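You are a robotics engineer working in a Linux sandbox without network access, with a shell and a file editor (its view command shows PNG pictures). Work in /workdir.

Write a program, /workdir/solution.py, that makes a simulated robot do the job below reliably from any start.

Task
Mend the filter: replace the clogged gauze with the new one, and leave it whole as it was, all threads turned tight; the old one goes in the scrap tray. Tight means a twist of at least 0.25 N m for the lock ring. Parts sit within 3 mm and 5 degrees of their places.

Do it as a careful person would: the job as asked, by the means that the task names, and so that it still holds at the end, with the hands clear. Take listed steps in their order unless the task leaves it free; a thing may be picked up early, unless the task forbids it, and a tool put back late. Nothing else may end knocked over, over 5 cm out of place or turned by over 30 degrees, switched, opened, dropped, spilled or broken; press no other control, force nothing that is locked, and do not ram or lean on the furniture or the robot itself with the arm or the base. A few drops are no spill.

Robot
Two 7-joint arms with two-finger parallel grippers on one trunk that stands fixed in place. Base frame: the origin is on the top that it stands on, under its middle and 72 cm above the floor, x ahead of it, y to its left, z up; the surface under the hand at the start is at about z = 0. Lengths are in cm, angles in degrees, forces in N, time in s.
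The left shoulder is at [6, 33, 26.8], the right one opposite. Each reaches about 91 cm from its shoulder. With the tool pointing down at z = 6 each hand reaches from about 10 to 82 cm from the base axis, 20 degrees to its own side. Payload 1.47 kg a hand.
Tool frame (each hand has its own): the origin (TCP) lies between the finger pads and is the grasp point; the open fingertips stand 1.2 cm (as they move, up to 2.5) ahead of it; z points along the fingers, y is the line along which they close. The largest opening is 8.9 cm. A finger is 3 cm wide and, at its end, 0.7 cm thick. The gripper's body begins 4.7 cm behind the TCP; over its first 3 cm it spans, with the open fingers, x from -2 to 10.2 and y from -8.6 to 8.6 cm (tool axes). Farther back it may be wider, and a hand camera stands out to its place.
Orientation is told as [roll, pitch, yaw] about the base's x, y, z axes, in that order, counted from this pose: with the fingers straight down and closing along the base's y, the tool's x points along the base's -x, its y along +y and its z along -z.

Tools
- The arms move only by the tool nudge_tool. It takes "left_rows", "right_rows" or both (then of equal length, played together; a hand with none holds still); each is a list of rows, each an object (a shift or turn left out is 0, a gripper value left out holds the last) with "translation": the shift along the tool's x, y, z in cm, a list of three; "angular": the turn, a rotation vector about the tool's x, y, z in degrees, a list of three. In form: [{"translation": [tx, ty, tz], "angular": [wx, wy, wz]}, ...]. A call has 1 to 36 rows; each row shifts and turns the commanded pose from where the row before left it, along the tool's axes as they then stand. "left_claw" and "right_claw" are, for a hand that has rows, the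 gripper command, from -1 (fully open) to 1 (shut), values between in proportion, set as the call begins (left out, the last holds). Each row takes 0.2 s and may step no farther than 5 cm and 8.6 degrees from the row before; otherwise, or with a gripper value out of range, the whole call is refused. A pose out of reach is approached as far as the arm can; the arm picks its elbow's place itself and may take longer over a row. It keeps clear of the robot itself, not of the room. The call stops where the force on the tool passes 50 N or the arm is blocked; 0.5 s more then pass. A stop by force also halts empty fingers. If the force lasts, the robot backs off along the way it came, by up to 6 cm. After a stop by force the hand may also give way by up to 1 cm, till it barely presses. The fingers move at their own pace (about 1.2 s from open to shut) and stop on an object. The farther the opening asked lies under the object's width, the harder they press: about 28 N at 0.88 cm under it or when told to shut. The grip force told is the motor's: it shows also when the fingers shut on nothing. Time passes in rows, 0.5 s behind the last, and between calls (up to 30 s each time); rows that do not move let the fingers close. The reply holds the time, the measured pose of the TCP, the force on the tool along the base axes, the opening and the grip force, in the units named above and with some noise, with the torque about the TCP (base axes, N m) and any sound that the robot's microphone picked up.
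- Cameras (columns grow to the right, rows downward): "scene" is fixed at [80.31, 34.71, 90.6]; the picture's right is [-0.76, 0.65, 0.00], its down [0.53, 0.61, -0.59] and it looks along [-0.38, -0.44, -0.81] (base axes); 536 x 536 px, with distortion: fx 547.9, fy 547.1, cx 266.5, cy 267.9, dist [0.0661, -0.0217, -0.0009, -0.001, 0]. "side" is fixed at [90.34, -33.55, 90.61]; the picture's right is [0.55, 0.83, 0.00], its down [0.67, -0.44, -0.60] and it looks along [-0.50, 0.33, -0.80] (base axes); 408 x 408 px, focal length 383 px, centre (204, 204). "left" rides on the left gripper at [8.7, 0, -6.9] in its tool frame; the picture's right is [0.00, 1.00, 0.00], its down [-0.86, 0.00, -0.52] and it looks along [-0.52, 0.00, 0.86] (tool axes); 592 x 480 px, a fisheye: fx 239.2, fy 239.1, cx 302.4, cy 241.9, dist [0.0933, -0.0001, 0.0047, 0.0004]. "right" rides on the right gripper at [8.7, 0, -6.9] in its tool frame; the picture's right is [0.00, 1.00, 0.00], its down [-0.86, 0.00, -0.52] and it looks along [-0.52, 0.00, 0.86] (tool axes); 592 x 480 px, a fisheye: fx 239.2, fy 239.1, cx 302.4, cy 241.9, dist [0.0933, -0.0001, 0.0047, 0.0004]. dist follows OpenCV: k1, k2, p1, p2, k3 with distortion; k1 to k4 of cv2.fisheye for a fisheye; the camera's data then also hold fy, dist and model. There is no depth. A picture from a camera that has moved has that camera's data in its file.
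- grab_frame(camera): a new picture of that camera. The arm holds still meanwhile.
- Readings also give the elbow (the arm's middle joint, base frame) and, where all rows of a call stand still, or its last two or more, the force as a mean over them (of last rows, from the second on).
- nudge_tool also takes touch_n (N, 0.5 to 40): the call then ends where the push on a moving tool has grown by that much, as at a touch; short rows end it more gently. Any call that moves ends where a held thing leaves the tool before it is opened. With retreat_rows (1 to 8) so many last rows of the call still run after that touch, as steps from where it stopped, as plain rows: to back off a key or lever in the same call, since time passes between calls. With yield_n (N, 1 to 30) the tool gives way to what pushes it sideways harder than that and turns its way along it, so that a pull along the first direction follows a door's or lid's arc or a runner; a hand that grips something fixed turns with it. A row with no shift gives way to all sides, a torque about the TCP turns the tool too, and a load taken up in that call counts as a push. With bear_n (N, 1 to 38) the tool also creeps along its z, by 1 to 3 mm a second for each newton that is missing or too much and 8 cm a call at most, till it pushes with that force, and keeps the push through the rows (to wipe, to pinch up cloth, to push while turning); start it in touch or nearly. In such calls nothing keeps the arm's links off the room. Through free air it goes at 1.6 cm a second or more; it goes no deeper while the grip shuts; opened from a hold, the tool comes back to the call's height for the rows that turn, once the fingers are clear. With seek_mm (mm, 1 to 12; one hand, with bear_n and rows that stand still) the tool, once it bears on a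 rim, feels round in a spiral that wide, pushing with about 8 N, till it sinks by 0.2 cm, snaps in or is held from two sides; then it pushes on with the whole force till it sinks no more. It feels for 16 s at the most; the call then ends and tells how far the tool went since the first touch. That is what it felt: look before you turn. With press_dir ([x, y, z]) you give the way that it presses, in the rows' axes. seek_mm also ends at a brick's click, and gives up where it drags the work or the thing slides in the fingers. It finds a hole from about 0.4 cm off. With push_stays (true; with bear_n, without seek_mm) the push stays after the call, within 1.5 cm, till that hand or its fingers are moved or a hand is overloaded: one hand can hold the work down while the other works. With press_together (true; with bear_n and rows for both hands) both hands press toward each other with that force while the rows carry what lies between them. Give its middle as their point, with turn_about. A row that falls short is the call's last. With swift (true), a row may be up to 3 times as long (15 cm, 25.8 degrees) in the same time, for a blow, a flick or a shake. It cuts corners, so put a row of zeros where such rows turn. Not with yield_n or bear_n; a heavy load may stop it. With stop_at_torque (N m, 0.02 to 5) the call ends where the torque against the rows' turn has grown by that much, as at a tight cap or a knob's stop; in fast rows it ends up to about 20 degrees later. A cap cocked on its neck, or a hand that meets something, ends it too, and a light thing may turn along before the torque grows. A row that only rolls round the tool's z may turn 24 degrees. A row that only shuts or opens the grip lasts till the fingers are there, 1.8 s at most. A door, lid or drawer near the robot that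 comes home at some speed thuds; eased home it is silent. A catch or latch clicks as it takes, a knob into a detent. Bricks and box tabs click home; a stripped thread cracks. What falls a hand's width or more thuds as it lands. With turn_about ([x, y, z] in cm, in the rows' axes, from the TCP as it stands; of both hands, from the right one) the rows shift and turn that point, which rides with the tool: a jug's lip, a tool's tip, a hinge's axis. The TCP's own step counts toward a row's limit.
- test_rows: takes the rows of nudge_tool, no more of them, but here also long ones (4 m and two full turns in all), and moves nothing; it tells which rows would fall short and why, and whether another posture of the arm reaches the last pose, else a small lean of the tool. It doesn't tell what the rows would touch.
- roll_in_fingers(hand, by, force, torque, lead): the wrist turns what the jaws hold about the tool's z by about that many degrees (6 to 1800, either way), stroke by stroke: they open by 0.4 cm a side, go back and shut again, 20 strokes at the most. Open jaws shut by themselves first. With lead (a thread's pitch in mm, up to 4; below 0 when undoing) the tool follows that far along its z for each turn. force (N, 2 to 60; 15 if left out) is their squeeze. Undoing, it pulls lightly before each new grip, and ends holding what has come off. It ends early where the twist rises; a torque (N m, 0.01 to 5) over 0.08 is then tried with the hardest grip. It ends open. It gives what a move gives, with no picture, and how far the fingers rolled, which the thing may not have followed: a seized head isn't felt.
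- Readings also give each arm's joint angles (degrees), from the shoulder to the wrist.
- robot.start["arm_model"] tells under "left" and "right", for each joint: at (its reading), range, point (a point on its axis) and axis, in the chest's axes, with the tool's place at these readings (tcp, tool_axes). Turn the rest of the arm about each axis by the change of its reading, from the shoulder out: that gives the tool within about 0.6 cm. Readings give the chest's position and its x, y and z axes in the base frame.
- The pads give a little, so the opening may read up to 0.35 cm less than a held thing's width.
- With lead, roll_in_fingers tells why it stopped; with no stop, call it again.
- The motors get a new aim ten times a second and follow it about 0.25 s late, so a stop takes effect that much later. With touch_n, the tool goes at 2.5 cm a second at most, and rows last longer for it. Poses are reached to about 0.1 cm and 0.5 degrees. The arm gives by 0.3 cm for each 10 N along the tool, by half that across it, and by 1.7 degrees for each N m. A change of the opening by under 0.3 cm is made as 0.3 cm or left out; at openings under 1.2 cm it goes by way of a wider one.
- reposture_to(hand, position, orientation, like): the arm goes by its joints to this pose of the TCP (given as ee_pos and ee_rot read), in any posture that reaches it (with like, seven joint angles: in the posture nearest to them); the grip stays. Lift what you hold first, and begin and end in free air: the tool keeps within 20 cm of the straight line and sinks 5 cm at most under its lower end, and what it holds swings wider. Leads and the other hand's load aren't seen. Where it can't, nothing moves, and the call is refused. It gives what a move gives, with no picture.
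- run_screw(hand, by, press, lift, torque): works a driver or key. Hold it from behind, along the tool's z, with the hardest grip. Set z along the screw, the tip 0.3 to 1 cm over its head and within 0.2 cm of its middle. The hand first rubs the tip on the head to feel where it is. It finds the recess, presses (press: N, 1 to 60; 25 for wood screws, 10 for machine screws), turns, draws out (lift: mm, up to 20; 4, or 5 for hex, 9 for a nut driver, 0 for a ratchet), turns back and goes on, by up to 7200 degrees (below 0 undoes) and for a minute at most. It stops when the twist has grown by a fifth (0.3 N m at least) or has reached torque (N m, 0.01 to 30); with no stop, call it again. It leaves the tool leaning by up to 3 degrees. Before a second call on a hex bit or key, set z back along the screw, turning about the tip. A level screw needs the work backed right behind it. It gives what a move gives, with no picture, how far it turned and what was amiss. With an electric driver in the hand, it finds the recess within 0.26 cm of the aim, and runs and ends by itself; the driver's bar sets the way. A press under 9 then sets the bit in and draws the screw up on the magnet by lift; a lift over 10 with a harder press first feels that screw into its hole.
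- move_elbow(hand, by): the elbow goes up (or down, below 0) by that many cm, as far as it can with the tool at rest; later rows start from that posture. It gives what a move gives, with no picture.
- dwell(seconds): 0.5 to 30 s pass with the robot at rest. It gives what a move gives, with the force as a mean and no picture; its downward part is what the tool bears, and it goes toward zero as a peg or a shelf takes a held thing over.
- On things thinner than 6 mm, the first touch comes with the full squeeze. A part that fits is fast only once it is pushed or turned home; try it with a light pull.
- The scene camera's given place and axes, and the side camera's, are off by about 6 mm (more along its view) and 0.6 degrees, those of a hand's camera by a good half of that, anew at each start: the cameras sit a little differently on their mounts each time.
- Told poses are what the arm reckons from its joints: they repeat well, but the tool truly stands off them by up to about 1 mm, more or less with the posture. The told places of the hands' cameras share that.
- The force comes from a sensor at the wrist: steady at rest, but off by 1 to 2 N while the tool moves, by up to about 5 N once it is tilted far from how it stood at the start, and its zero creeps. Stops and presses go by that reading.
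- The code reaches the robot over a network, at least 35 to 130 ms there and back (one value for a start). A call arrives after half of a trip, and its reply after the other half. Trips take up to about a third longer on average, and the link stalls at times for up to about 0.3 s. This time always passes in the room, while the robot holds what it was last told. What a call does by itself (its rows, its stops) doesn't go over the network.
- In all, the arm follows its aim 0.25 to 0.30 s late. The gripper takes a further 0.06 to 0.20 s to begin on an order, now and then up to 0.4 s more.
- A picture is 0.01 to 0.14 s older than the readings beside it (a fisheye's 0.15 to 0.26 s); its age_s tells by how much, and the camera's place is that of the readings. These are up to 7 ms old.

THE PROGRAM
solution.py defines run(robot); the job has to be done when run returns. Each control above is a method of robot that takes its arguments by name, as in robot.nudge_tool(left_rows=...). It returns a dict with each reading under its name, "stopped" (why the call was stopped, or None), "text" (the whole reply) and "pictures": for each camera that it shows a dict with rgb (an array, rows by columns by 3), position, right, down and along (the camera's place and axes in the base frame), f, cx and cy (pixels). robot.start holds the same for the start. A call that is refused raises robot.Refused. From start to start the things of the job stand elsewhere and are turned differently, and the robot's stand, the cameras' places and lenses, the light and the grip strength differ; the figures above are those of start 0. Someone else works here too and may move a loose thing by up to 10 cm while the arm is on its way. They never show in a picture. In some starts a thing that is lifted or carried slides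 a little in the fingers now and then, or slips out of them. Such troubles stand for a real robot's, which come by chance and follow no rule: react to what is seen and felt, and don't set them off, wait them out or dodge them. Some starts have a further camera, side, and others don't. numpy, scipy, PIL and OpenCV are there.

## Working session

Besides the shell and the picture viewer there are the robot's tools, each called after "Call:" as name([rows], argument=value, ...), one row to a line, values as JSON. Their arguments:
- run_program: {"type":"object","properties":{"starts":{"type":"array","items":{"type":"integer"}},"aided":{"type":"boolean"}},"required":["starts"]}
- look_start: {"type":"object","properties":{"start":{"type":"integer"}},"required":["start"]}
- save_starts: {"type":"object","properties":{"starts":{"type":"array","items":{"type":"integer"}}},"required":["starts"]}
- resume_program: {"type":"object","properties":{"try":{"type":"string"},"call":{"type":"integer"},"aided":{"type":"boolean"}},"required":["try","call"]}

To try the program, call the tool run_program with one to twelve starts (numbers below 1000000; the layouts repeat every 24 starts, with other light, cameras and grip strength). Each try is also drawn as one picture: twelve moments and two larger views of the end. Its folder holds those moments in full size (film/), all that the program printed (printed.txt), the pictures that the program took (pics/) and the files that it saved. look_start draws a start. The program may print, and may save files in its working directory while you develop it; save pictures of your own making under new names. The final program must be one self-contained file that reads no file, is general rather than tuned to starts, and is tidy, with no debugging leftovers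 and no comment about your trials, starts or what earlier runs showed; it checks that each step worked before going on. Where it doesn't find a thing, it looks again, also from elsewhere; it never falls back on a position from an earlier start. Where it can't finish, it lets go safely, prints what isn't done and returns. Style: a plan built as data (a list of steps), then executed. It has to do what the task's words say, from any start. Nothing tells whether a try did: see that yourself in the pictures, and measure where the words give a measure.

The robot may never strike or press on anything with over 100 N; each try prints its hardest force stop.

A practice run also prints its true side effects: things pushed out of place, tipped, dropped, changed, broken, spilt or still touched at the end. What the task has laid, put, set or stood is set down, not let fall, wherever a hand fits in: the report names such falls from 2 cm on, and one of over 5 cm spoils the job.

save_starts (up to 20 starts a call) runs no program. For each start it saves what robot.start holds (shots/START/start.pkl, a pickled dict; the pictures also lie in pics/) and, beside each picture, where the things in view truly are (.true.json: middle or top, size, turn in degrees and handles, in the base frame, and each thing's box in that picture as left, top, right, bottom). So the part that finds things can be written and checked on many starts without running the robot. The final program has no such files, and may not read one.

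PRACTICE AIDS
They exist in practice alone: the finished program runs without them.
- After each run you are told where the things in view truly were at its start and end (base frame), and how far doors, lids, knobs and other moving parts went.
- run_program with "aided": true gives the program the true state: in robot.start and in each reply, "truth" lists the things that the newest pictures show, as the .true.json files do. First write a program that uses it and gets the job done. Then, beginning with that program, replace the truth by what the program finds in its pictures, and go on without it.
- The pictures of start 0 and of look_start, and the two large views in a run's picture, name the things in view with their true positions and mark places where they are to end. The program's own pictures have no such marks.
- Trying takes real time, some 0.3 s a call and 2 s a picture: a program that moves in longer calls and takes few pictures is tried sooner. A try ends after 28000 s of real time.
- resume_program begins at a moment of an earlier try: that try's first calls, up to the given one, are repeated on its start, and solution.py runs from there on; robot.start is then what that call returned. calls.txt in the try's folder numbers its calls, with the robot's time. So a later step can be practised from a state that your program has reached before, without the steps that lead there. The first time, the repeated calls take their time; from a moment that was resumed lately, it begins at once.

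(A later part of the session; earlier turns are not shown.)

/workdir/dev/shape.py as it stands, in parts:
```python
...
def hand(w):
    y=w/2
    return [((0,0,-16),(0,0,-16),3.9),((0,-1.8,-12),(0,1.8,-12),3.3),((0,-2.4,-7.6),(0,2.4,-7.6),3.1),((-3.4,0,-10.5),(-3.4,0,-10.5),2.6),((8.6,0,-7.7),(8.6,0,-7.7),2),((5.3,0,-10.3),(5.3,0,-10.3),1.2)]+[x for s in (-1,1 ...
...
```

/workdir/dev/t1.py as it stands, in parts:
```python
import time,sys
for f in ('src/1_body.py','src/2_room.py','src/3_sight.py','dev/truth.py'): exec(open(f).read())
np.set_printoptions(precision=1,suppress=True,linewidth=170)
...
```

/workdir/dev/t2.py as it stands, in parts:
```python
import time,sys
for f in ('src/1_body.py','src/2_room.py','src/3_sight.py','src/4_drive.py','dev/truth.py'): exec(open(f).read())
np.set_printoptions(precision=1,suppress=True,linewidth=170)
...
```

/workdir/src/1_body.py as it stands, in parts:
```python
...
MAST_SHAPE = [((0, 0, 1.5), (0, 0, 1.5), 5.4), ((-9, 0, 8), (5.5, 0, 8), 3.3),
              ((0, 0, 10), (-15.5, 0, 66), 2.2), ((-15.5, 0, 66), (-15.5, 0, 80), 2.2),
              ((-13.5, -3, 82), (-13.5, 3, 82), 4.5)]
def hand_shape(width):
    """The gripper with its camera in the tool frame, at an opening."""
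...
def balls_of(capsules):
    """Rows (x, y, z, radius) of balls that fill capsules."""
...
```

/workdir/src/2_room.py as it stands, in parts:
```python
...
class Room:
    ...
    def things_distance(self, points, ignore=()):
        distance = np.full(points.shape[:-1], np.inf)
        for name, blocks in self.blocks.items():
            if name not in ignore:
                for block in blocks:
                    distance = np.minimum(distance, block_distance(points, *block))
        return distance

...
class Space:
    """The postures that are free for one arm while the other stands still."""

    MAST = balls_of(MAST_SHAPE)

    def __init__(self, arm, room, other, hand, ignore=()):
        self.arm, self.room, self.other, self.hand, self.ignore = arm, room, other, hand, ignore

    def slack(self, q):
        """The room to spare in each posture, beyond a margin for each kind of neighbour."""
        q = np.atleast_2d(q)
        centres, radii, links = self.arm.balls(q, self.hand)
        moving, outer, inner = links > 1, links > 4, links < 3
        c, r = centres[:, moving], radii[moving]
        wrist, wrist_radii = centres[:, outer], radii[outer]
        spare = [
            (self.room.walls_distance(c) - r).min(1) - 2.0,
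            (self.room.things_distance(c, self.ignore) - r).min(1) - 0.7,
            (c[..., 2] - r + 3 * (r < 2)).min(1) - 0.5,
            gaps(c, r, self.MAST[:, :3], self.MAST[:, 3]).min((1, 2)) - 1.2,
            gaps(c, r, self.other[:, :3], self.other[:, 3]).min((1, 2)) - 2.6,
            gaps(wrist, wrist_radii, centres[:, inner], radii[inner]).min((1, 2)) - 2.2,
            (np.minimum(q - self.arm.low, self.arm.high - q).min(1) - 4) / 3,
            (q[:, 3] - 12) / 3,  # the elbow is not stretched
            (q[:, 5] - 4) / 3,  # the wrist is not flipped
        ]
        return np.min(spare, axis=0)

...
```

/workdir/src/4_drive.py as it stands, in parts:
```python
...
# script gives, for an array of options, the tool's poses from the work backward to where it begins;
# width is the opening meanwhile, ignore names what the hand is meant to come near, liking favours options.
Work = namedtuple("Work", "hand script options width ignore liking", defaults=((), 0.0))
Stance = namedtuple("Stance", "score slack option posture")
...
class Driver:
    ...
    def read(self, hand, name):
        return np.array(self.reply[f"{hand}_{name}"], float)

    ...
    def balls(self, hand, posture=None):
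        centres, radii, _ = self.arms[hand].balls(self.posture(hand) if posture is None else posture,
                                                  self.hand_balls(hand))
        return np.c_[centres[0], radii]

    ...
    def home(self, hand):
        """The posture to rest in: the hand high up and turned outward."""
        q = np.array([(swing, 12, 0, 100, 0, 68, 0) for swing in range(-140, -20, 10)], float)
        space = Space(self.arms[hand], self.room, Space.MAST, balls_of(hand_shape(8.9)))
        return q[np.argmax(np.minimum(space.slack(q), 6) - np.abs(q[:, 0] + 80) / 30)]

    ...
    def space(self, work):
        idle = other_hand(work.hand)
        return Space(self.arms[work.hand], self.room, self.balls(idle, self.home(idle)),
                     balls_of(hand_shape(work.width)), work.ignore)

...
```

```bash
cd /workdir; cat src/5_job.py; cat dev/aid.py; cat dev/build.sh dev/mk.sh dev/common.py
```

```text
# ---------------------------------------------------------------- the job

# width: where it is gripped; bite: how far the fingertips reach below its top; radius and length: of its
# outline as it hangs in the hand; seat and height: its top in the filter and over what it is set down on.
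Part = namedtuple("Part", "name feature width bite radius length seat height")
ROD = Part("magnet rod", "knob", 2.4, 1.45, 1.2, 6.1, 16.9, 6.6)
CANISTER = Part("canister", "canister", 4.35, 3.55, 3.0, 9.0, 15.2, 7.8)
BAFFLE = Part("flow baffle", "baffle", 3.15, 0.8, 1.6, 1.8, 13.9, 1.8)
OLD_GAUZE = Part("clogged gauze", "gauze", 2.9, 2.75, 1.5, 5.8, 12.8, 5.8)
NEW_GAUZE = Part("new gauze", "gauze", 2.9, 2.75, 1.5, 5.8, 12.8, 5.8)

CUP_TOP, STAND_TOP, TRAY_FLOOR, RING_TOP, RING_WIDTH = 8.2, 3.0, 0.4, 8.5, 5.9
FINGERTIP = 2.4
LEANS = (0.0, 20.0, -25.0, 45.0, 55.0)

Spot = namedtuple("Spot", "kind xy top")


def grip_pose(part, xy, top, yaw, lean, lift=0.0):
    """The tool's pose that holds an upright part with the lowest corner of the pads."""
    axes, slant = tool_axes(yaw, lean), np.sin(np.radians(lean))
    z = top - part.bite + 1.5 * abs(slant) * (1 - abs(slant)) + lift
    on_axis = np.concatenate([xy, np.full(np.shape(xy)[:-1] + (1,), z)], axis=-1)
    return on_axis + 1.5 * slant * axes[..., 0] - FINGERTIP * axes[..., 2], axes


def look_pose(xy, top, yaw, lean, height=9.0):
    """The tool's pose from which its camera looks at a spot."""
    out = xy + 7 * np.sin(np.radians(lean))[..., None] * heading(yaw)
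    return np.concatenate([out, np.full(out.shape[:-1] + (1,), top + height)], axis=-1), tool_axes(yaw, lean)


def rise(part):
    """How far a part is lifted straight up."""
    return 9.0 - FINGERTIP + part.bite


def ring_pose(xy, azimuth, lean, back=0.0, lift=0.0):
    """The tool's pose that holds the lock ring from the side."""
    axes = tool_axes(azimuth, lean)
    out = np.concatenate([heading(azimuth), np.zeros(np.shape(azimuth) + (1,))], axis=-1)
    return at_height(xy, 7.7 + lift) - 0.3 * axes[..., 0] - axes[..., 2] + back * out, axes


def spiral():
    """Small offsets in the order in which they are tried."""
    yield np.zeros(2)
    for radius, count in ((0.13, 6), (0.26, 10), (0.4, 14)):
        yield from radius * heading(np.arange(count) * 360 / count)


class Job:
    def __init__(self, robot):
        self.drv = Driver(robot)
        self.room = self.drv.room
        self.views = [self.drv.view(camera, picture) for camera, picture in robot.start["pictures"].items()]
        self.fixed_cameras = [camera for camera in robot.start["pictures"] if camera not in HANDS]
        self.places = {}  # filter, stand, tray: x, y, turn
        self.spots = {}  # part: Spot
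        self.hand = None

    # ------------------------------------------------------------ finding things

    def survey(self):
        """Look over the table from above and note what stands where."""
        for hand in HANDS * 2:
            self.room.table = find_table(self.views)
            self.room.leaflet = find_leaflet(self.views, self.room.table)
            self.look_around(hand)
        self.room.table = find_table(self.views)
        self.room.leaflet = find_leaflet(self.views, self.room.table)
        centre = self.search("filter")
        board = find_thing(self.views, self.room, LOOKS["board"], centre[:2] - 16, centre[:2] + 16)[1]
        self.set_place("filter", np.r_[centre[:2], board[2]])
        for part in (OLD_GAUZE, BAFFLE, CANISTER, ROD):
            self.set_spot(part, Spot("filter", centre[:2], part.seat))
        for name in ("tray", "stand"):
            self.set_place(name, self.search(name))
        self.set_spot(NEW_GAUZE, Spot("table", self.search(NEW_GAUZE.name)[:2], NEW_GAUZE.height))

    def look_around(self, hand):
        """Take a picture from high up of the part of the table that has been seen least."""
        drv, arm = self.drv, self.drv.arms[hand]
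        points = grid(self.room.table[0] + 2, self.room.table[1], 4.0)
        known = sum((v.sees(points) & ~self.room.hides(v.eye, points)) * (np.linalg.norm(points - v.eye, axis=2) < 65)
                    for v in self.views).ravel()
        points = points.reshape(-1, 3)
        q = arm.random_postures(drv.rng, 3000)
        place, axes = arm.pose(q)
        slack = Space(arm, self.room, drv.balls(other_hand(hand)), drv.hand_balls(hand)).slack(q)
        good = (slack > 4) & between(place[:, 2], 32, 48) & (np.abs(q[:, [2, 4]]).max(1) < 50)
        if not good.any():
            return
        q, place, axes = q[good], place[good], axes[good]
        rays = points - (place + axes @ (8.7, 0, -6.9))[:, None]
        ranges = np.linalg.norm(rays, axis=2)
        shown = (np.einsum("nij,nj->ni", rays, axes @ (-0.3, 0, 0.95)) > 0.72 * ranges) & (ranges < 65)
        gain = shown @ (0.3 ** known) - 0.12 * np.abs(q - drv.posture(hand))[:, :6].sum(1)
        drv.travel(hand, q[gain.argmax()])
        self.views.append(drv.look(hand))

    def search(self, name):
        for hand in HANDS * 3:
            score, place = find_thing(self.views, self.room, LOOKS[name], *self.room.table, ignore=(name,))
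            if score > 0.28:
                return place
            self.look_around(hand)
        raise Trouble(f"the {name} is not found")

    def set_place(self, name, place):
        self.places[name] = place
        if name == "filter":
            self.room.blocks["board"] = [(place, BOARD_HALF, 1.5), (place, np.array([8.0, 0.0]), 6.0, 1.8)]
            self.room.add_round("cup", place, 2.8, CUP_TOP)
        elif name == "tray":
            self.room.blocks[name] = [(place, TRAY_HALF, 2.5)]
        else:
            self.room.add_round(name, place, 2.4, STAND_TOP)

    def set_spot(self, part, spot):
        self.spots[part] = spot
        self.room.add_round(part.name, spot.xy, part.radius, spot.top)

    def under(self, part, spot):
        """What a hand that works on a part at a spot is meant to come near."""
        names = {"filter": ("cup",), "stand": ("stand",), "tray": ("tray",), "table": ()}[spot.kind]
        return (part.name, *names, *(p.name for p, s in self.spots.items() if s.kind == spot.kind == "filter"))

    def measure(self, hand, feature, xy, top):
        """Where the hand's camera shows a round feature near a spot, or None."""
        self.drv.rest()
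        view = self.drv.look(hand)
        return find_circle(view, feature, xy, top), view

    def calibrate(self, hand, feature, xy, top):
        """Learn how a hand's camera sits on its mount, from views of one feature from several sides."""
        drv, sightings, used = self.drv, [], []
        options = np.array([(yaw, lean) for yaw in YAWS[::2] for lean in (0.0, 25.0)])
        for height in (10.0, 6.0, 13.0, 7.0, 10.0):
            apart = [np.abs((options[:, 0] - yaw + 180) % 360 - 180) for yaw in used] or [0.0]
            stance = drv.stance(hand, lambda o: [look_pose(xy, top, o[:, 0], o[:, 1], height)], options, 6.0,
                                liking=np.min(apart, axis=0) / 30 - options[:, 1] / 20, tries=6)
            drv.take(stance, 6.0)
            found, view = self.measure(hand, feature, xy, top)
            if found is not None:
                xy = found
                used.append(stance.option[0])
                sightings.append((view, at_height(found, top)))
        mount, left = fit_mount(sightings)
        drv.mounts[hand] = mount
        return left

    # ------------------------------------------------------------ moving parts

    def stance_at(self, hand, part, spot, lean):
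        def script(yaws):
            return ([grip_pose(part, spot.xy, spot.top, yaws, lean, share * rise(part)) for share in (0, 0.5, 1)]
                    + [look_pose(spot.xy, spot.top, yaws, lean)])
        return self.drv.stance(hand, script, YAWS, part.width + 2, self.under(part, spot))

    def free_spot(self, hand, part, lean):
        """A bare spot on the table, near the filter and out of the way of the other work."""
        room, centre = self.room, self.places["filter"][:2]
        points = grid(room.table[0] + 7, room.table[1] - 6, 3.0)
        bare = np.max([v.shows("table", points) * v.sees(points) for v in self.views], axis=0) > 0.5
        feet = np.vstack([Space.MAST[:4]] + [arm.link_balls[0] for arm in self.drv.arms.values()])
        apart = np.minimum.reduce([room.things_distance(points, (part.name,)), room.walls_distance(points),
                                   gaps(points, np.zeros(points.shape[1]), feet[:, :3], feet[:, 3]).min(2)])
        points = points[bare & (apart > 5.5)][:, :2]
        liking = (np.minimum(apart[bare & (apart > 5.5)], 10) - 0.4 * np.linalg.norm(points - centre, axis=1)) / 5
        best = np.argsort(-liking)[:16]
        options = np.array([(*points[i], yaw) for i in best for yaw in YAWS[::4]])
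        stance = self.drv.stance(
            hand, lambda o: [grip_pose(part, o[:, :2], part.height, o[:, 2], lean, z) for z in (0, rise(part))],
            options, part.width + 2, (part.name,), np.repeat(liking[best], len(YAWS[::4])), tries=4)
        return Spot("table", stance.option[:2], part.height)

    def goal_spot(self, hand, part, kind, lean):
        if kind == "table":
            return self.free_spot(hand, part, lean)
        top = {"filter": part.seat, "stand": part.height, "tray": part.height + TRAY_FLOOR}[kind]
        return Spot(kind, self.places[kind][:2], top)

    def choose_grip(self, part, kind):
        """The hand and the lean that have most room both where a part is and where it is to go."""
        choices = []
        for lean in LEANS:
            for hand in HANDS:
                ends = (self.spots[part], self.goal_spot(hand, part, kind, lean))
                slack = min(self.stance_at(hand, part, spot, lean).slack for spot in ends)
                choices.append((min(slack, 1.5) + 0.6 * (hand == self.hand) - abs(lean) / 70, slack, hand, lean))
            if max(choices)[1] > 1.0:
                break
        return max(choices)[2:]

    def carry(self, part, kind):
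        """Take a part from where it is to the filter, the stand, the tray or a bare spot on the table."""
        hand, lean = self.choose_grip(part, kind)
        self.hand = hand
        self.pick(hand, part, lean)
        self.put(hand, part, lean, self.goal_spot(hand, part, kind, lean))

    def pick(self, hand, part, lean):
        drv, spot = self.drv, self.spots[part]
        drv.grip(hand, part.width + 2.2)
        if hand not in drv.mounts:
            self.calibrate(hand, part.feature, spot.xy, spot.top)
        stance = self.stance_at(hand, part, spot, lean)
        drv.take(stance, part.width + 2)
        xy, _ = self.measure(hand, part.feature, spot.xy, spot.top)
        if xy is None:
            raise Trouble(f"the {part.name} is not where it was")
        if part == ROD and spot.kind == "filter":
            self.set_place("filter", np.r_[xy, self.places["filter"][2]])
            for other, at in list(self.spots.items()):
                if at.kind == "filter":
                    self.set_spot(other, at._replace(xy=xy))

        def pose(lift):
            return grip_pose(part, xy, spot.top, stance.option, lean, lift)

        drv.move(hand, *pose(rise(part)))
        drv.settle(hand, *pose(part.bite + 0.8), within=0.15)
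        if drv.move(hand, *pose(0), step=0.5, touch_n=3):
            raise Trouble(f"the fingers meet something at the {part.name}")
        drv.settle(hand, *pose(0))
        width = drv.grip(hand, part.width - 0.45)
        if abs(width - part.width) > 0.25:
            raise Trouble(f"the {part.name} is not in the fingers")
        drv.aim[hand] = drv.pose(hand)
        start, axes = drv.aim[hand]
        if drv.move(hand, start + 1.3 * UP, step=0.1, touch_n=5):
            raise Trouble(f"the {part.name} does not come free")
        if drv.move(hand, start + rise(part) * UP, step=0.5, touch_n=5):
            raise Trouble(f"the {part.name} catches")
        top = axes.T @ (at_height(xy, spot.top) - pose(0)[0])
        down = axes.T @ -UP
        drv.load[hand] = [(top + down * min(part.radius, part.length / 2),
                           top + down * max(part.length - 0.7 * part.radius, part.length / 2), part.radius + 0.2)]
        del self.room.blocks[part.name], self.spots[part]
        self.picked(hand, part)

    def picked(self, hand, part):
        pass

    def put(self, hand, part, lean, spot):
        drv = self.drv
        stance = self.stance_at(hand, part, spot, lean)
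        drv.take(stance, part.width + 2)
        xy, mouth = spot.xy, spot.top - part.length
        if spot.kind == "stand":
            mouth = STAND_TOP
            xy, _ = self.measure(hand, "stand", xy, mouth)
        elif spot.kind == "filter":
            below = max((p for p, s in self.spots.items() if s.kind == "filter"), key=lambda p: p.seat, default=None)
            mouth = below.seat if below else CUP_TOP
            if part == CANISTER:
                xy = self.spots[below].xy
            else:
                xy, _ = self.measure(hand, below.feature if below else "cup", xy, mouth)
        if xy is None:
            raise Trouble(f"the place for the {part.name} is not seen")

        def pose(lift, offset=0.0):
            return grip_pose(part, xy + offset, spot.top, stance.option, lean, lift)

        drv.move(hand, *pose(rise(part)))
        clear = mouth + part.length - spot.top + 0.5
        for offset in spiral():
            drv.settle(hand, *pose(clear, offset))
            drv.move(hand, *pose(-0.5, offset), step=0.15, touch_n=2)
            short = drv.pose(hand)[0][2] - pose(0)[0][2]
            self.log("put", part.name, offset.round(2), "short", round(short, 2))
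            if short < 0.3:
                break
            clear = min(clear, short + 0.35)
            drv.move(hand, drv.pose(hand)[0] + 0.35 * UP, step=0.1)
        else:
            raise Trouble(f"the {part.name} does not go in")
        drv.grip(hand, part.width + 2.2)
        drv.load[hand] = []
        self.set_spot(part, spot._replace(xy=xy + offset))
        drv.move(hand, *pose(part.bite + 0.8, offset), step=0.6)
        drv.move(hand, *pose(rise(part)))
        drv.move(hand, *look_pose(xy, spot.top, stance.option, lean))
        xy, _ = self.measure(hand, part.feature, xy, spot.top)
        if xy is not None:
            self.set_spot(part, spot._replace(xy=xy))

    # ------------------------------------------------------------ the lock ring

    def ring_stances(self, hand):
        """The stances for gripping the ring from the side and for spinning it from above, and the stroke."""
        drv, xy, ignore = self.drv, self.places["filter"][:2], self.under(CANISTER, Spot("filter", None, 0)) + ("board",)

        def side(azimuths):
            return [ring_pose(xy, azimuths + swing, 45.0, back, lift)
                    for swing, back, lift in ((20, 0, 0), (-20, 0, 0), (0, 0, 0), (0, 3, 0), (0, 3, 6), (0, 3, 12))]

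        for stroke in (300, 240, 180, 120, 60):
            turns = [*range(0, stroke // 2, 30), *range(stroke // 2, -stroke // 2 - 1, -30), 0]
            spin = drv.stance(hand, lambda yaws: [(at_height(xy, 10.8), tool_axes(yaws + t)) for t in turns[:-1]]
                              + [(at_height(xy, 10.8), tool_axes(yaws + t)) for t in range(30 - stroke // 2, 1, 30)]
                              + [look_pose(xy, CANISTER.seat, yaws, 0.0, h) for h in (2.0, 9.0)], YAWS[::2], 5.0, ignore)
            if spin.slack > 0.8:
                break
        return drv.stance(hand, side, YAWS, 7.5, ignore), spin, stroke

    def ring_hand(self):
        def worth(hand):
            side, spin, stroke = self.ring_stances(hand)
            return min(side.slack, spin.slack, 1.5) + stroke / 200 + 0.5 * (hand == self.hand)
        self.hand = max(HANDS, key=worth)
        self.drv.grip(self.hand, 7.5)
        if self.hand not in self.drv.mounts:
            self.calibrate(self.hand, "canister", self.places["filter"][:2], CANISTER.seat)
        return self.hand

    def twist(self, hand, xy):
        """The torque on the tool about the upright through a spot."""
        lever, force = (self.drv.pose(hand)[0][:2] - xy) / 100, self.drv.read(hand, "contact_force")
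        return self.drv.read(hand, "torque")[2] + lever[0] * force[1] - lever[1] * force[0]

    def wrench_ring(self, sense):
        """Grip the ring from the side and break it loose (sense 1) or turn it tight (sense -1)."""
        drv, hand = self.drv, self.ring_hand()
        stance = self.ring_stances(hand)[0]
        drv.take(stance, 7.5)
        xy, _ = self.measure(hand, "canister", self.places["filter"][:2], CANISTER.seat)
        azimuth = stance.option
        drv.settle(hand, *ring_pose(xy, azimuth, 45.0, 3, 9), within=0.2)
        for back in (3, 0):
            if drv.move(hand, *ring_pose(xy, azimuth, 45.0, back), step=0.5, touch_n=4):
                raise Trouble("the fingers meet something at the lock ring")
        drv.settle(hand, *ring_pose(xy, azimuth, 45.0))
        zero = self.twist(hand, xy)
        if abs(drv.grip(hand, RING_WIDTH - 1.0) - RING_WIDTH) > 0.25:
            raise Trouble("the lock ring is not in the fingers")
        self.log("gripped ring", round(self.twist(hand, xy) - zero, 2), drv.read(hand, "contact_force"))
        if sense > 0:
            for _ in range(8):
                azimuth += 2.5
                drv.move(hand, *ring_pose(xy, azimuth, 45.0), turn_step=1.0)
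                self.log("loosen", round(self.twist(hand, xy) - zero, 2), drv.read(hand, "contact_force"))
        else:
            for _ in range(50):
                azimuth -= 0.4
                drv.move(hand, *ring_pose(xy, azimuth, 45.0))
                drv.rest()
                self.log("tighten", round(self.twist(hand, xy) - zero, 2), drv.read(hand, "contact_force"))
                if self.twist(hand, xy) - zero > 0.45:
                    break
            else:
                raise Trouble("the lock ring does not get tight")
        drv.grip(hand, 7.5)
        drv.move(hand, *ring_pose(xy, azimuth, 45.0, 3), step=1.0)
        drv.move(hand, *ring_pose(xy, azimuth, 45.0, 3, 12))

    def spin_ring(self, sense):
        """Run the loose ring off (sense 1) or down to its seat (sense -1) with the fingertips on its top."""
        drv, hand = self.drv, self.ring_hand()
        _, stance, stroke = self.ring_stances(hand)
        drv.take(stance, 5.0)
        xy, _ = self.measure(hand, "canister", self.places["filter"][:2], CANISTER.seat)
        drv.grip(hand, 5.3)
        yaw = stance.option

        def roll(z, to, **options):
            nonlocal yaw
            rows = [{"angular": [0, 0, -(to - yaw) / max(1, round(abs(to - yaw) / 12))]}] * max(1, round(abs(to - yaw) / 12))
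            stopped = drv.nudge(hand, rows, **options)
            drv.aim[hand], yaw = drv.pose(hand), to
            return stopped

        drv.settle(hand, at_height(xy, 18.5), tool_axes(yaw), within=0.1)
        if drv.move(hand, at_height(xy, 12.2), step=0.5, touch_n=3):
            raise Trouble("the fingers meet the canister")
        drv.grip(hand, 4.95)
        heights = []
        for _ in range(int(1700 / stroke) + 1):
            roll(12.2, stance.option - sense * stroke / 2)
            drv.settle(hand, at_height(xy, 12.0), tool_axes(yaw), within=0.08)
            drv.move(hand, at_height(xy, 10.2), step=0.2, touch_n=3)
            stopped = roll(0, stance.option + sense * stroke / 2, bear_n=6, **({"stop_at_torque": 0.12} if sense < 0 else {}))
            heights.append(drv.pose(hand)[0][2])
            self.log("stroke", stroke, round(heights[-1], 2), stopped, drv.posture(hand).round())
            now = drv.pose(hand)[1][:, 1]
            yaw += (np.degrees(np.arctan2(-now[0], now[1])) - yaw + 180) % 360 - 180 if stopped else 0
            drv.move(hand, at_height(xy, 12.2), tool_axes(yaw), step=0.4)
            if stopped and heights[-1] < 10.95 or sense > 0 and len(heights) * stroke >= 1250:
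                break
        drv.grip(hand, 5.6)
        drv.move(hand, at_height(xy, 22.0), step=1.5)

    def log(self, *words):
        pass


PLAN = [
    ("look over the table", Job.survey),
    ("put the magnet rod in its stand", Job.carry, ROD, "stand"),
    ("break the lock ring loose", Job.wrench_ring, 1),
    ("run the lock ring off", Job.spin_ring, 1),
    ("set the canister and ring aside", Job.carry, CANISTER, "table"),
    ("set the flow baffle aside", Job.carry, BAFFLE, "table"),
    ("put the clogged gauze in the scrap tray", Job.carry, OLD_GAUZE, "tray"),
    ("fit the new gauze", Job.carry, NEW_GAUZE, "filter"),
    ("fit the flow baffle", Job.carry, BAFFLE, "filter"),
    ("fit the canister and ring", Job.carry, CANISTER, "filter"),
    ("run the lock ring on", Job.spin_ring, -1),
    ("tighten the lock ring", Job.wrench_ring, -1),
    ("fit the magnet rod", Job.carry, ROD, "filter"),
]


def run(robot):
    job = Job(robot)
    for number, (title, action, *arguments) in enumerate(PLAN):
        try:
            job.log("STEP", title)
            action(job, *arguments)
        except Trouble as trouble:
            print(f"Stopped: {trouble}. Not done: " + "; ".join(step[0] for step in PLAN[number:]) + ".")
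            return
    print("The filter is mended.")


# ---- development aids
import pickle, time, traceback
np.set_printoptions(precision=2, suppress=True, linewidth=200)
USE_TRUTH = False
SHOTS = []
NAMES = {'knob':['magnet rod'],'canister':['filter canister'],'baffle':['flow baffle'],'gauze':['gauze','clogged gauze'],'stand':['magnet stand'],'cup':[]}
class Spy:
    def __init__(s, robot):
        s.r=robot; s.start=robot.start; s.Refused=robot.Refused; s.n=0; s.truth=robot.start.get('truth'); s.t=0
    def __getattr__(s, name):
        def call(**kw):
            s.n+=1
            try: r=getattr(s.r,name)(**kw)
            except s.r.Refused as e:
                print('   #%d REFUSED'%s.n,name,str(e)[:150]); raise
            s.t=r.get('t',s.t)
            if name=='grab_frame': s.truth=r.get('truth'); s.pic=r['pictures'][kw['camera']]
            extra=[l for l in r['text'].split('\n') if l and not l.startswith(('t:','left_','right_','chest','left joints','right joints'))]
            if name!='grab_frame' and extra and not ('touch_n' in kw and 'changed by as much' in extra[0] and len(extra)==1): print('   #%d'%s.n,name,' | '.join(extra)[:260])
            if name=='reposture_to':
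                e=np.array(r[kw['hand']+'_joint angles'])-kw['like']
                if np.abs(e).max()>7: print('   #%d posture off'%s.n,np.round(kw['like']),e.round())
            return r
        return call
def things(spy):
    T=spy.truth or []
    return T.get('things',T) if isinstance(T,dict) else T
Job.log=lambda s,*w: print('#%d t%.0f'%(s.drv.robot.n,s.drv.robot.t),*w,flush=True)
_measure=Job.measure
AXIS=[]
def measure(s,hand,feature,xy,top):
    found,view=_measure(s,hand,feature,xy,top); spy=s.drv.robot
    c=[np.r_[t['centre'][:2],t['foot_top_z'][1],t['tilt']] for t in things(spy) if t['name'] in NAMES[feature]]
    if feature=='cup' and AXIS: c=[np.r_[AXIS[0],top,0]]
    true=min(c,key=lambda p:np.linalg.norm(p[:2]-xy)) if c else None
    if feature=='knob' and not AXIS and true is not None: AXIS.append(true[:2])
    SHOTS.append(dict(kind='measure',hand=hand,feature=feature,xy=xy,top=top,true=true,pic=spy.pic,pose=s.drv.pose(hand),mount=s.drv.mounts.get(hand),held=bool(s.drv.load[hand]),n=spy.n,balls=np.vstack([Space.MAST]+[s.drv.balls(h) for h in HANDS])))
    s.log('measure',hand,feature,'expected',xy,top,'true',true,'error',None if found is None or true is None else found-true[:2],'found',found)
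    if USE_TRUTH: found=xy if true is None else true[:2]
    return found,view
Job.measure=measure
def picked(s,hand,part):
    s.drv.look(hand); spy=s.drv.robot
    SHOTS.append(dict(kind='held',hand=hand,part=part.name,pic=spy.pic,pose=s.drv.pose(hand),truth=things(spy),n=spy.n))
    s.log('held',part.name,s.drv.pose(hand)[0],[(t['name'],t['centre'],t['tilt']) for t in things(spy) if 'centre' in t and t['centre'][2]>8 and t['name']!='leaflet'])
Job.picked=picked
_take=Driver.take
def take(s,stance,width):
    print('   stance',stance.hand,'option',stance.option,'slack %.1f'%stance.slack,stance.posture.round()); _take(s,stance,width)
Driver.take=take
_survey=Job.survey
def survey(s):
    _survey(s); s.log('survey',s.room.table.ravel(),s.room.leaflet,s.places,s.spots[NEW_GAUZE])
Job.survey=survey
_look=Driver.look
def look(s,camera):
    v=_look(s,camera)
    SHOTS.append(dict(kind='any',camera=camera,pic=s.robot.pic,truth=things(s.robot),n=s.robot.n,balls=np.vstack([Space.MAST]+[s.balls(h) for h in HANDS])))
    return v
Driver.look=look
_run=run
def run(robot):
    try: _run(Spy(robot))
    except Exception: traceback.print_exc(file=__import__('sys').stdout)
    pickle.dump(SHOTS,open('shots.pkl','wb'))
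cd /workdir; cat src/[1-9]*.py $1 > solution.py; python3 -m pyflakes solution.py 2>/dev/null; python3 -c "import ast;ast.parse(open('solution.py').read())"
cd /workdir; cat dev/lib.py dev/kin0.py $1 > solution.py
import sys,pickle,time,glob,os,json
import numpy as np, cv2
exec(''.join(open('/workdir/src/'+f).read() for f in ('1_body.py','2_room.py','3_sight.py')))
np.set_printoptions(precision=2,suppress=True,linewidth=200)
def sheet(ims,c,out='view/a.png'):
    ims=list(ims)
    while len(ims)%c: ims.append(np.zeros_like(ims[0]))
    cv2.imwrite(out,np.vstack([np.hstack(ims[i:i+c]) for i in range(0,len(ims),c)]))
def shots(r): return pickle.load(open(r+'/shots.pkl','rb'))
```

```bash
cd /workdir; python3 - <<'EOF'
import re
p='src/2_room.py'; s=open(p).read()
s=s.replace('''    """The postures that are free for one arm while the other stands still."""

    MAST = balls_of(MAST_SHAPE)

    def __init__(self, arm, room, other, hand, ignore=()):
        self.arm, self.room, self.other, self.hand, self.ignore = arm, room, other, hand, ignore
''','''    """The postures that are free for one arm while the other stands still.

    near names the things that the hand is meant to come near; without any, it also keeps well over the table."""

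    MAST = balls_of(MAST_SHAPE)

    def __init__(self, arm, room, other, hand, near=()):
        self.arm, self.room, self.other, self.hand, self.near = arm, room, other, hand, near
''')
s=s.replace('''        wrist, wrist_radii = centres[:, outer], radii[outer]
        spare = [''','''        wrist, wrist_radii = centres[:, outer], radii[outer]
        floor = np.full(len(r), 0.5 if self.near else 4.5)
        floor[-len(self.hand):] -= 9 * bool(self.near) * (self.hand[:, 2] > -4)
        spare = [''')
s=s.replace("self.room.things_distance(c, self.ignore)","self.room.things_distance(c, self.near)")
s=s.replace("(c[..., 2] - r + 3 * (r < 2)).min(1) - 0.5,","(c[..., 2] - r - floor).min(1),")
open(p,'w').write(s)
p='src/4_drive.py'; s=open(p).read()
s=s.replace('''# width is the opening meanwhile, ignore names what the hand is meant to come near, liking favours options.
Work = namedtuple("Work", "hand script options width ignore liking", defaults=((), 0.0))''','''# shape is the hand's meanwhile, near names what it is meant to come near, liking favours options.
Work = namedtuple("Work", "hand script options shape near liking", defaults=((), 0.0))''')
s=s.replace('''        return Space(self.arms[work.hand], self.room, self.balls(idle, self.home(idle)),
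                     balls_of(hand_shape(work.width)), work.ignore)''','''        return Space(self.arms[work.hand], self.room, self.balls(idle, self.home(idle)), balls_of(work.shape), work.near)''')
open(p,'w').write(s)
EOF
cat dev/t1.py; cat dev/truth.py; ls shots; ls runs | tail -20; grep -n "held\|put" runs/023_start0/printed.txt | head -40
```

```text
import time,sys
for f in ('src/1_body.py','src/2_room.py','src/3_sight.py','dev/truth.py'): exec(open(f).read())
np.set_printoptions(precision=1,suppress=True,linewidth=170)
out={}
for s in range(24):
    t0=time.time()
    st=pickle.load(open(f'shots/{s}/start.pkl','rb'));A={h:Arm(st,h) for h in HANDS};T=truth_of(s)
    B=[Space.MAST]
    for h in HANDS:
        c,r,l=A[h].balls(st[h+'_joint angles'],balls_of(hand_shape(8.9)));B.append(np.c_[c[0],r])
    V=[View(p,np.vstack(B)) for p in st['pictures'].values()]
    R=Room();R.table=find_table(V);R.leaflet=find_leaflet(V,R.table);t1=time.time()
    line=f'{s} {R.table.ravel()} L {R.leaflet} {None if T["leaflet"] is None or R.leaflet is None else (R.leaflet-T["leaflet"]+180)%360-180}'
    for n in ('filter','board','tray','stand','new gauze'):
        lo,hi=R.table if n!='board' else (F[:2]-3,F[:2]+3)
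        sc,p=find_thing(V,R,LOOKS[n],lo,hi);tt=T['filter' if n=='board' else n]
        line+=f' | {n[:3]} {sc:.2f} '+(f'{np.linalg.norm(p[:2]-tt[:2]):.1f}' if tt is not None else str(p))+(f' {(p[2]-tt[2]+90)%180-90:.0f}' if n in('board','tray') and tt is not None else '')
        if n=='filter':F=p
        if n=='board': R.blocks['board']=[((*F[:2],p[2]),BOARD_HALF,2)]
        if n=='tray': R.blocks['tray']=[(p,TRAY_HALF,2.5)]
    print(line,f'{t1-t0:.1f} {time.time()-t1:.1f}',flush=True);out[s]=(R.table,R.leaflet)
pickle.dump(out,open('dev/rooms.pkl','wb'))
import pickle,json,glob
def truth_of(s):
    T={}
    for f in glob.glob(f'/workdir/shots/{s%24}/pics/*.true.json'):
        for t in json.load(open(f))['things']:
            if 'centre' in t: T[t['name']]=np.array([*t['centre'][:2],t['yaw']],float)
            elif t['name']=='scrap': T['scrap tray']=np.array([*t['top'][:2],t['yaw']],float)
    F=T['filter canister'];T.setdefault('magnet stand',F+np.array([-4,-24,0])*np.sign(F[2]))
    return {'filter':F,'stand':T['magnet stand'],'tray':T.get('scrap tray'),'new gauze':T['gauze'],'leaflet':T.get('leaflet')}
0
1
10
11
12
13
14
15
16
17
18
19
2
20
21
22
23
3
4
5
6
7
8
9
018_start0
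019_start21
020_start4
021_start4
022_start0
023_start0
024_start1
024_start11
024_start12
024_start14
024_start3
024_start4
024_start5
024_start7
025_start1
026_start1
027_start14
028_start1
029_start14
030_start11
3:#14 t23 STEP put the magnet rod in its stand
16:#51 t77 held magnet rod [ 41.08 -14.98  25.89] [('filter canister', [41.0, -15.0, 11.3], 0), ('magnet rod', [41.0, -15.0, 21.8], 0)]
19:#59 t91 put magnet rod [0. 0.] short 0.13
44:#147 t253 held canister [ 40.94 -15.02  24.13] [('filter canister', [41.0, -15.1, 21.3], 0), ('lock ring', [41.0, -15.1, 17.4], 0), ('clogged gauze', [41.0, -15.0, 9.9], 0)]
46:#155 t263 put canister [0. 0.] short 0.08
51:#177 t292 held flow baffle [ 41.01 -15.06  22.91] [('flow baffle', [41.0, -15.1, 20.4], 0), ('clogged gauze', [41.0, -15.0, 9.9], 0)]
53:#184 t302 put flow baffle [0. 0.] short 0.01
55:#190 t308 STEP put the clogged gauze in the scrap tray
58:#206 t331 held clogged gauze [ 40.96 -14.95  21.73] [('clogged gauze', [41.0, -15.0, 19.2], 0)]
60:#212 t340 put clogged gauze [0. 0.] short -0.01
65:#233 t370 held new gauze [ 50.48 -20.39  14.72] [('gauze', [50.4, -20.5, 12.2], 0)]
68:#247 t386 put new gauze [0. 0.] short 0.28
73:#267 t413 held flow baffle [52.08 -0.07 10.75] [('gauze', [41.0, -15.0, 9.9], 0), ('flow baffle', [52.2, -0.2, 8.3], 0)]
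76:#280 t428 put flow baffle [0. 0.] short -0.07
82:#300 t458 held canister [ 51.98 -33.09  16.78] [('gauze', [41.0, -15.0, 9.9], 0), ('filter canister', [51.9, -33.1, 14.0], 0), ('lock ring', [52.0, -33.1, 10.1], 0)]
84:#308 t478 put canister [0. 0.] short 0.04
107:#407 t641 held magnet rod [ 37.   -38.94  15.57] [('gauze', [41.0, -15.0, 9.9], 0), ('filter canister', [41.0, -15.1, 11.3], 0), ('magnet rod', [37.1, -39.0, 11.6], 1)]
110:#419 t656 put magnet rod [0. 0.] short 4.1
111:#425 t663 put magnet rod [0.13 0.  ] short 4.28
112:#436 t674 put magnet rod [0.07 0.11] short 4.21
113:#447 t686 put magnet rod [-0.06  0.11] short 4.17
114:#451 t696 put magnet rod [-0.13  0.  ] short -0.02
```

```bash
cd /workdir; cat runs/023_start0/printed.txt | cut -c1-220 | sed -n 1,140p; cat shots/0/pics/*scene*.true.json | head -c 3000
```

```text
#0 t0 STEP look over the table
   #11 posture off [124. -49. -24. 118. -19. 107.  91.] [-8.  2.  3.  0.  3. -2. -5.]
#14 t23 STEP put the magnet rod in its stand
   stance right option [90.  0.] slack 4.0 [ -6. -19.  28. 127.   9.  70. 108.]
#19 t33 measure right knob expected [ 41.  -15.5] 16.9 true [ 41.  -15.   16.9   0. ] error None found None
   stance right option [-90.   0.] slack 3.3 [ -5. -17.  30. 132.   9.  63. -71.]
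#22 t39 measure right knob expected [ 41. -15.] 16.9 true [ 41.  -15.   16.9   0. ] error None found None
   stance right option [-180.    0.] slack 4.2 [ -2. -18.  25. 122.   8.  75.  20.]
#25 t43 measure right knob expected [ 41. -15.] 16.9 true [ 41.  -15.   16.9   0. ] error None found None
   stance right option [0. 0.] slack 3.8 [  -1.  -17.   26.  131.    8.   65. -160.]
#28 t49 measure right knob expected [ 41. -15.] 16.9 true [ 41.  -15.   16.9   0. ] error None found None
   stance right option [-30.   0.] slack 4.6 [   3.  -17.   21.  127.    7.   70. -129.]
#31 t52 measure right knob expected [ 41. -15.] 16.9 true [ 41.  -15.   16.9   0. ] error None found None
   stance right option -30.0 slack 4.6 [   3.  -17.   21.  128.    7.   68. -129.]
#34 t54 measure right knob expected [ 41.  -15.5] 16.9 true [ 41.  -15.   16.9   0. ] error None found None
#51 t77 held magnet rod [ 41.08 -14.98  25.89] [('filter canister', [41.0, -15.0, 11.3], 0), ('magnet rod', [41.0, -15.0, 21.8], 0)]
   stance right option -60.0 slack 2.9 [ -16.  -25.    5.  154.    3.   52. -133.]
#55 t82 measure right stand expected [ 37. -39.] 3.0 true [ 37. -39.   3.   0.] error None found None
#59 t91 put magnet rod [0. 0.] short 0.13
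#65 t97 measure right knob expected [ 37. -39.] 6.6 true [ 37.  -38.9   6.6   0. ] error None found None
#65 t97 STEP break the lock ring loose
   stance right option -90.0 slack 2.6 [   5.  -16.   -6.  146.   51.   62. -120.]
#70 t103 measure right canister expected [ 41. -15.] 15.2 true [ 41.  -15.   15.2   0. ] error None found None
#77 t116 gripped ring -0.07 [-3.  -0.9  1.7]
#78 t117 loosen -0.2 [-3.5 -1.2  1.8]
#79 t118 loosen -0.06 [-2.8 -1.4  1.5]
#80 t119 loosen -0.06 [-3.4 -1.6  1.8]
#81 t120 loosen -0.04 [-3.2 -2.5  1.2]
#82 t122 loosen -0.04 [-3.1 -2.   0.9]
#83 t123 loosen -0.07 [-3.3 -2.1  1.7]
#84 t124 loosen -0.06 [-3.3 -1.9  1.6]
#85 t125 loosen -0.06 [-0.9  0.2  0.4]
#88 t130 STEP run the lock ring off
   stance right option -150.0 slack 4.4 [ 18. -15.   9. 130.   3.  65.  -5.]
#94 t138 measure right canister expected [ 41. -15.] 15.2 true [ 41.  -15.   15.2   0. ] error None found None
#104 t159 stroke 300 10.91 None [  18.   -4.    9.  142.    1.   41. -154.]
#110 t176 stroke 300 11.06 None [  15.   -4.   12.  142.    1.   41. -154.]
#116 t192 stroke 300 11.24 None [  13.   -4.   14.  142.    1.   42. -154.]
#122 t209 stroke 300 11.34 None [  14.   -4.   14.  142.    1.   42. -154.]
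#128 t225 stroke 300 11.33 None [  14.   -4.   13.  142.    1.   42. -154.]
#131 t230 STEP set the canister and ring aside
   stance right option 0.0 slack 4.9 [  14.  -15.   12.  130.    4.   65. -156.]
#135 t234 measure right canister expected [ 41. -15.] 15.2 true [ 41.  -15.   15.2   0. ] error None found None
#147 t253 held canister [ 40.94 -15.02  24.13] [('filter canister', [41.0, -15.1, 21.3], 0), ('lock ring', [41.0, -15.1, 17.4], 0), ('clogged gauze', [41.0, -15.0, 9.9], 0)]
   stance right option -30.0 slack 5.8 [   1.    2.   -1.  125.    0.   53. -150.]
#155 t263 put canister [0. 0.] short 0.08
#161 t270 measure right canister expected [ 52. -33.] 7.8 true [ 52.  -33.1   7.8   0. ] error None found None
#161 t270 STEP set the flow baffle aside
   stance right option 0.0 slack 6.1 [  27.  -14.    0.  132.    0.   63. -153.]
#165 t275 measure right baffle expected [ 41. -15.] 13.9 true [ 41.  -15.   13.9   0. ] error None found None
#177 t292 held flow baffle [ 41.01 -15.06  22.91] [('flow baffle', [41.0, -15.1, 20.4], 0), ('clogged gauze', [41.0, -15.0, 9.9], 0)]
   stance right option 15.0 slack 3.4 [  32.   26.    5.  103.   -3.   51. -158.]
#184 t302 put flow baffle [0. 0.] short 0.01
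#190 t308 measure right baffle expected [52.  0.] 1.8 true [52.1 -0.1  1.8  0. ] error None found None
#190 t308 STEP put the clogged gauze in the scrap tray
   stance right option 0.0 slack 3.2 [  27.  -14.    0.  133.    0.   61. -153.]
#194 t312 measure right gauze expected [ 41. -15.] 12.8 true [ 41.  -15.   12.8   0. ] error None found None
#206 t331 held clogged gauze [ 40.96 -14.95  21.73] [('clogged gauze', [41.0, -15.0, 19.2], 0)]
   stance right option 0.0 slack 5.9 [  52.   36.   -1.   80.    1.   65. -130.]
#212 t340 put clogged gauze [0. 0.] short -0.01
#218 t346 measure right gauze expected [46. 16.] 6.2 true [46.  16.   6.2  0. ] error None found None
#218 t346 STEP fit the new gauze
   stance right option -180.0 slack 3.0 [ 17.   4.  -2. 126.   0.  50.  15.]
#223 t354 measure right gauze expected [ 50.5 -21. ] 5.8 true [ 50.5 -20.4   5.8   0. ] error None found None
#233 t370 held new gauze [ 50.48 -20.39  14.72] [('gauze', [50.4, -20.5, 12.2], 0)]
   stance right option -165.0 slack 3.2 [ 24. -14.   3. 133.   1.  61.  12.]
#236 t373 measure right cup expected [ 41. -15.] 8.2 true [ 41.  -15.    8.2   0. ] error None found None
#247 t386 put new gauze [0. 0.] short 0.28
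#253 t393 measure right gauze expected [ 41. -15.] 12.8 true [ 41.  -15.   12.8   0. ] error None found None
#253 t393 STEP fit the flow baffle
   stance right option -150.0 slack 3.4 [ 38.  26.  -3. 103.   2.  51.   4.]
#257 t398 measure right baffle expected [52.1 -0.1] 1.8 true [52.1 -0.1  1.8  0. ] error None found None
#267 t413 held flow baffle [52.08 -0.07 10.75] [('gauze', [41.0, -15.0, 9.9], 0), ('flow baffle', [52.2, -0.2, 8.3], 0)]
   stance right option -150.0 slack 5.6 [ 33. -15.  -6. 132.  -2.  63.  -1.]
#270 t416 measure right gauze expected [ 41. -15.] 12.8 true [ 41.  -15.   12.8   0. ] error None found None
#280 t428 put flow baffle [0. 0.] short -0.07
#286 t434 measure right baffle expected [ 41. -15.] 13.9 true [ 41.  -15.1  13.9   0. ] error None found None
#286 t434 STEP fit the canister and ring
   stance right option 150.0 slack 6.7 [ -0.   2.   0. 125.  -0.  53.  30.]
   #288 posture off [ -0.   2.   0. 125.  -0.  53.  30.] [ 14.   0. -14.  -0.   1.   0.  -0.]
#290 t440 measure right canister expected [ 52.  -33.1] 7.8 true [ 52.  -33.1   7.8   0. ] error None found None
#300 t458 held canister [ 51.98 -33.09  16.78] [('gauze', [41.0, -15.0, 9.9], 0), ('filter canister', [51.9, -33.1, 14.0], 0), ('lock ring', [52.0, -33.1, 10.1], 0)]
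   stance right option -180.0 slack 4.8 [ 27. -15.  -0. 130.  -0.  65.  27.]
#308 t478 put canister [0. 0.] short 0.04
#314 t484 measure right canister expected [ 41.  -15.1] 15.2 true [ 41.  -15.1  15.2   0. ] error None found None
#314 t484 STEP run the lock ring on
   stance right option -150.0 slack 4.4 [ 24. -15.   2. 130.   1.  65.  -3.]
#318 t490 measure right canister expected [ 41. -15.] 15.2 true [ 41.  -15.1  15.2   0. ] error None found None
#328 t512 stroke 300 11.18 None [ 17.  -4.  10. 142.   1.  42. 146.]
#334 t530 stroke 300 11.05 None [ 16.  -4.  11. 142.   1.  41. 147.]
#340 t547 stroke 300 10.87 None [ 16.  -4.  11. 143.   1.  41. 146.]
   #346 nudge_tool stopped in row 24 (right hand): the torque grew by the amount asked; the commanded pose is now the measured one
#346 t565 stroke 300 10.73 stopped in row 24 (right hand): the torque grew by the amount asked; the commanded pose is now the measured one [ 18.  -3.   9. 143.   1.  41. 128.]
#349 t570 STEP tighten the lock ring
   stance right option 75.0 slack 3.4 [ 57.  24. -16.  96. -18. 100. 149.]
#355 t577 measure right canister expected [ 41. -15.] 15.2 true [ 41.  -15.1  15.2   0. ] error None found None
#369 t596 gripped ring -0.08 [-2.3  1.7  2.3]
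#371 t597 tighten 0.24 [-4.7  1.1  0.5]
#373 t599 tighten 0.16 [-3.9  2.   1.7]
#375 t601 tighten -0.03 [-4.   1.7  0.3]
#377 t603 tighten 0.33 [-5.4 -0.1  2.1]
#379 t605 tighten 0.28 [-5.9  0.8  2. ]
#381 t607 tighten 0.67 [-7.1  0.7  0.7]
#384 t612 STEP fit the magnet rod
   stance right option 15.0 slack 2.5 [ -9. -25.  -2. 154.  -1.  52. 155.]
#390 t619 measure right knob expected [ 37.  -38.9] 6.6 true [ 37.  -38.9   6.6   0. ] error None found None
#407 t641 held magnet rod [ 37.   -38.94  15.57] [('gauze', [41.0, -15.0, 9.9], 0), ('filter canister', [41.0, -15.1, 11.3], 0), ('magnet rod', [37.1, -39.0, 11.6], 1)]
   stance right option 75.0 slack 5.7 [ 21. -16.   6. 128.   2.  68. 131.]
#411 t646 measure right canister expected [ 41. -15.] 15.2 true [ 41.  -15.1  15.2   0. ] error None found None
#419 t656 put magnet rod [0. 0.] short 4.1
#425 t663 put magnet rod [0.13 0.  ] short 4.28
#436 t674 put magnet rod [0.07 0.11] short 4.21
#447 t686 put magnet rod [-0.06  0.11] short 4.17
#451 t696 put magnet rod [-0.13  0.  ] short -0.02
#457 t702 measure right knob expected [ 41.  -15.1] 16.9 true [ 41.  -15.1  16.9   0. ] error None found None
The filter is mended.
{"time_s": 0.0, "things": [{"name": "gauze", "centre": [50.5, -20.4, 2.9], "size": [2.9, 2.9, 5.8], "yaw": -143.0, "tilt": 0, "foot_top_z": [0.0, 5.8], "box": [186, 261, 203, 290]}, {"name": "filter canister", "centre": [41.0, -15.0, 11.3], "size": [5.0, 5.0, 7.8], "yaw": 90.0, "tilt": 0, "foot_top_z": [7.4, 15.2], "box": [235, 219, 260, 258]}, {"name": "magnet rod", "centre": [41.0, -15.0, 13.9], "size": [2.4, 2.4, 6.1], "yaw": 90.0, "tilt": 0, "foot_top_z": [10.8, 16.9], "box": [241, 216, 255, 231]}, {"name": "lock ring", "centre": [41.0, -15.0, 7.3], "size": [5.9, 5.9, 2.3], "yaw": 90.0, "tilt": 0, "foot_top_z":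 [6.2, 8.5], "box": [233, 242, 264, 269]}, {"name": "scrap", "top": [45.6, 16.0, 0.4], "size": [13.4, 10.4], "yaw": 111.0}, {"name": "magnet stand", "centre": [37.0, -39.0, 1.5], "size": [4.8, 4.8, 3.0], "yaw": 90.0, "tilt": 0, "foot_top_z": [0.0, 3.0], "box": [181, 183, 205, 208]}, {"name": "leaflet", "centre": [20.0, 4.4, 13.3], "size": [42.0, 19.3, 26.5], "yaw": 100.0, "tilt": 0, "foot_top_z": [0.0, 26.5], "box": [280, 117, 540, 371]}, {"name": "scrap tray", "centre": [45.6, 16.0, 1.3], "size": [14.0, 11.0, 2.5], "yaw": 111.0, "tilt": 0, "foot_top_z": [0.0, 2.5], "box": [299, 352, 395, 440]}]}
```

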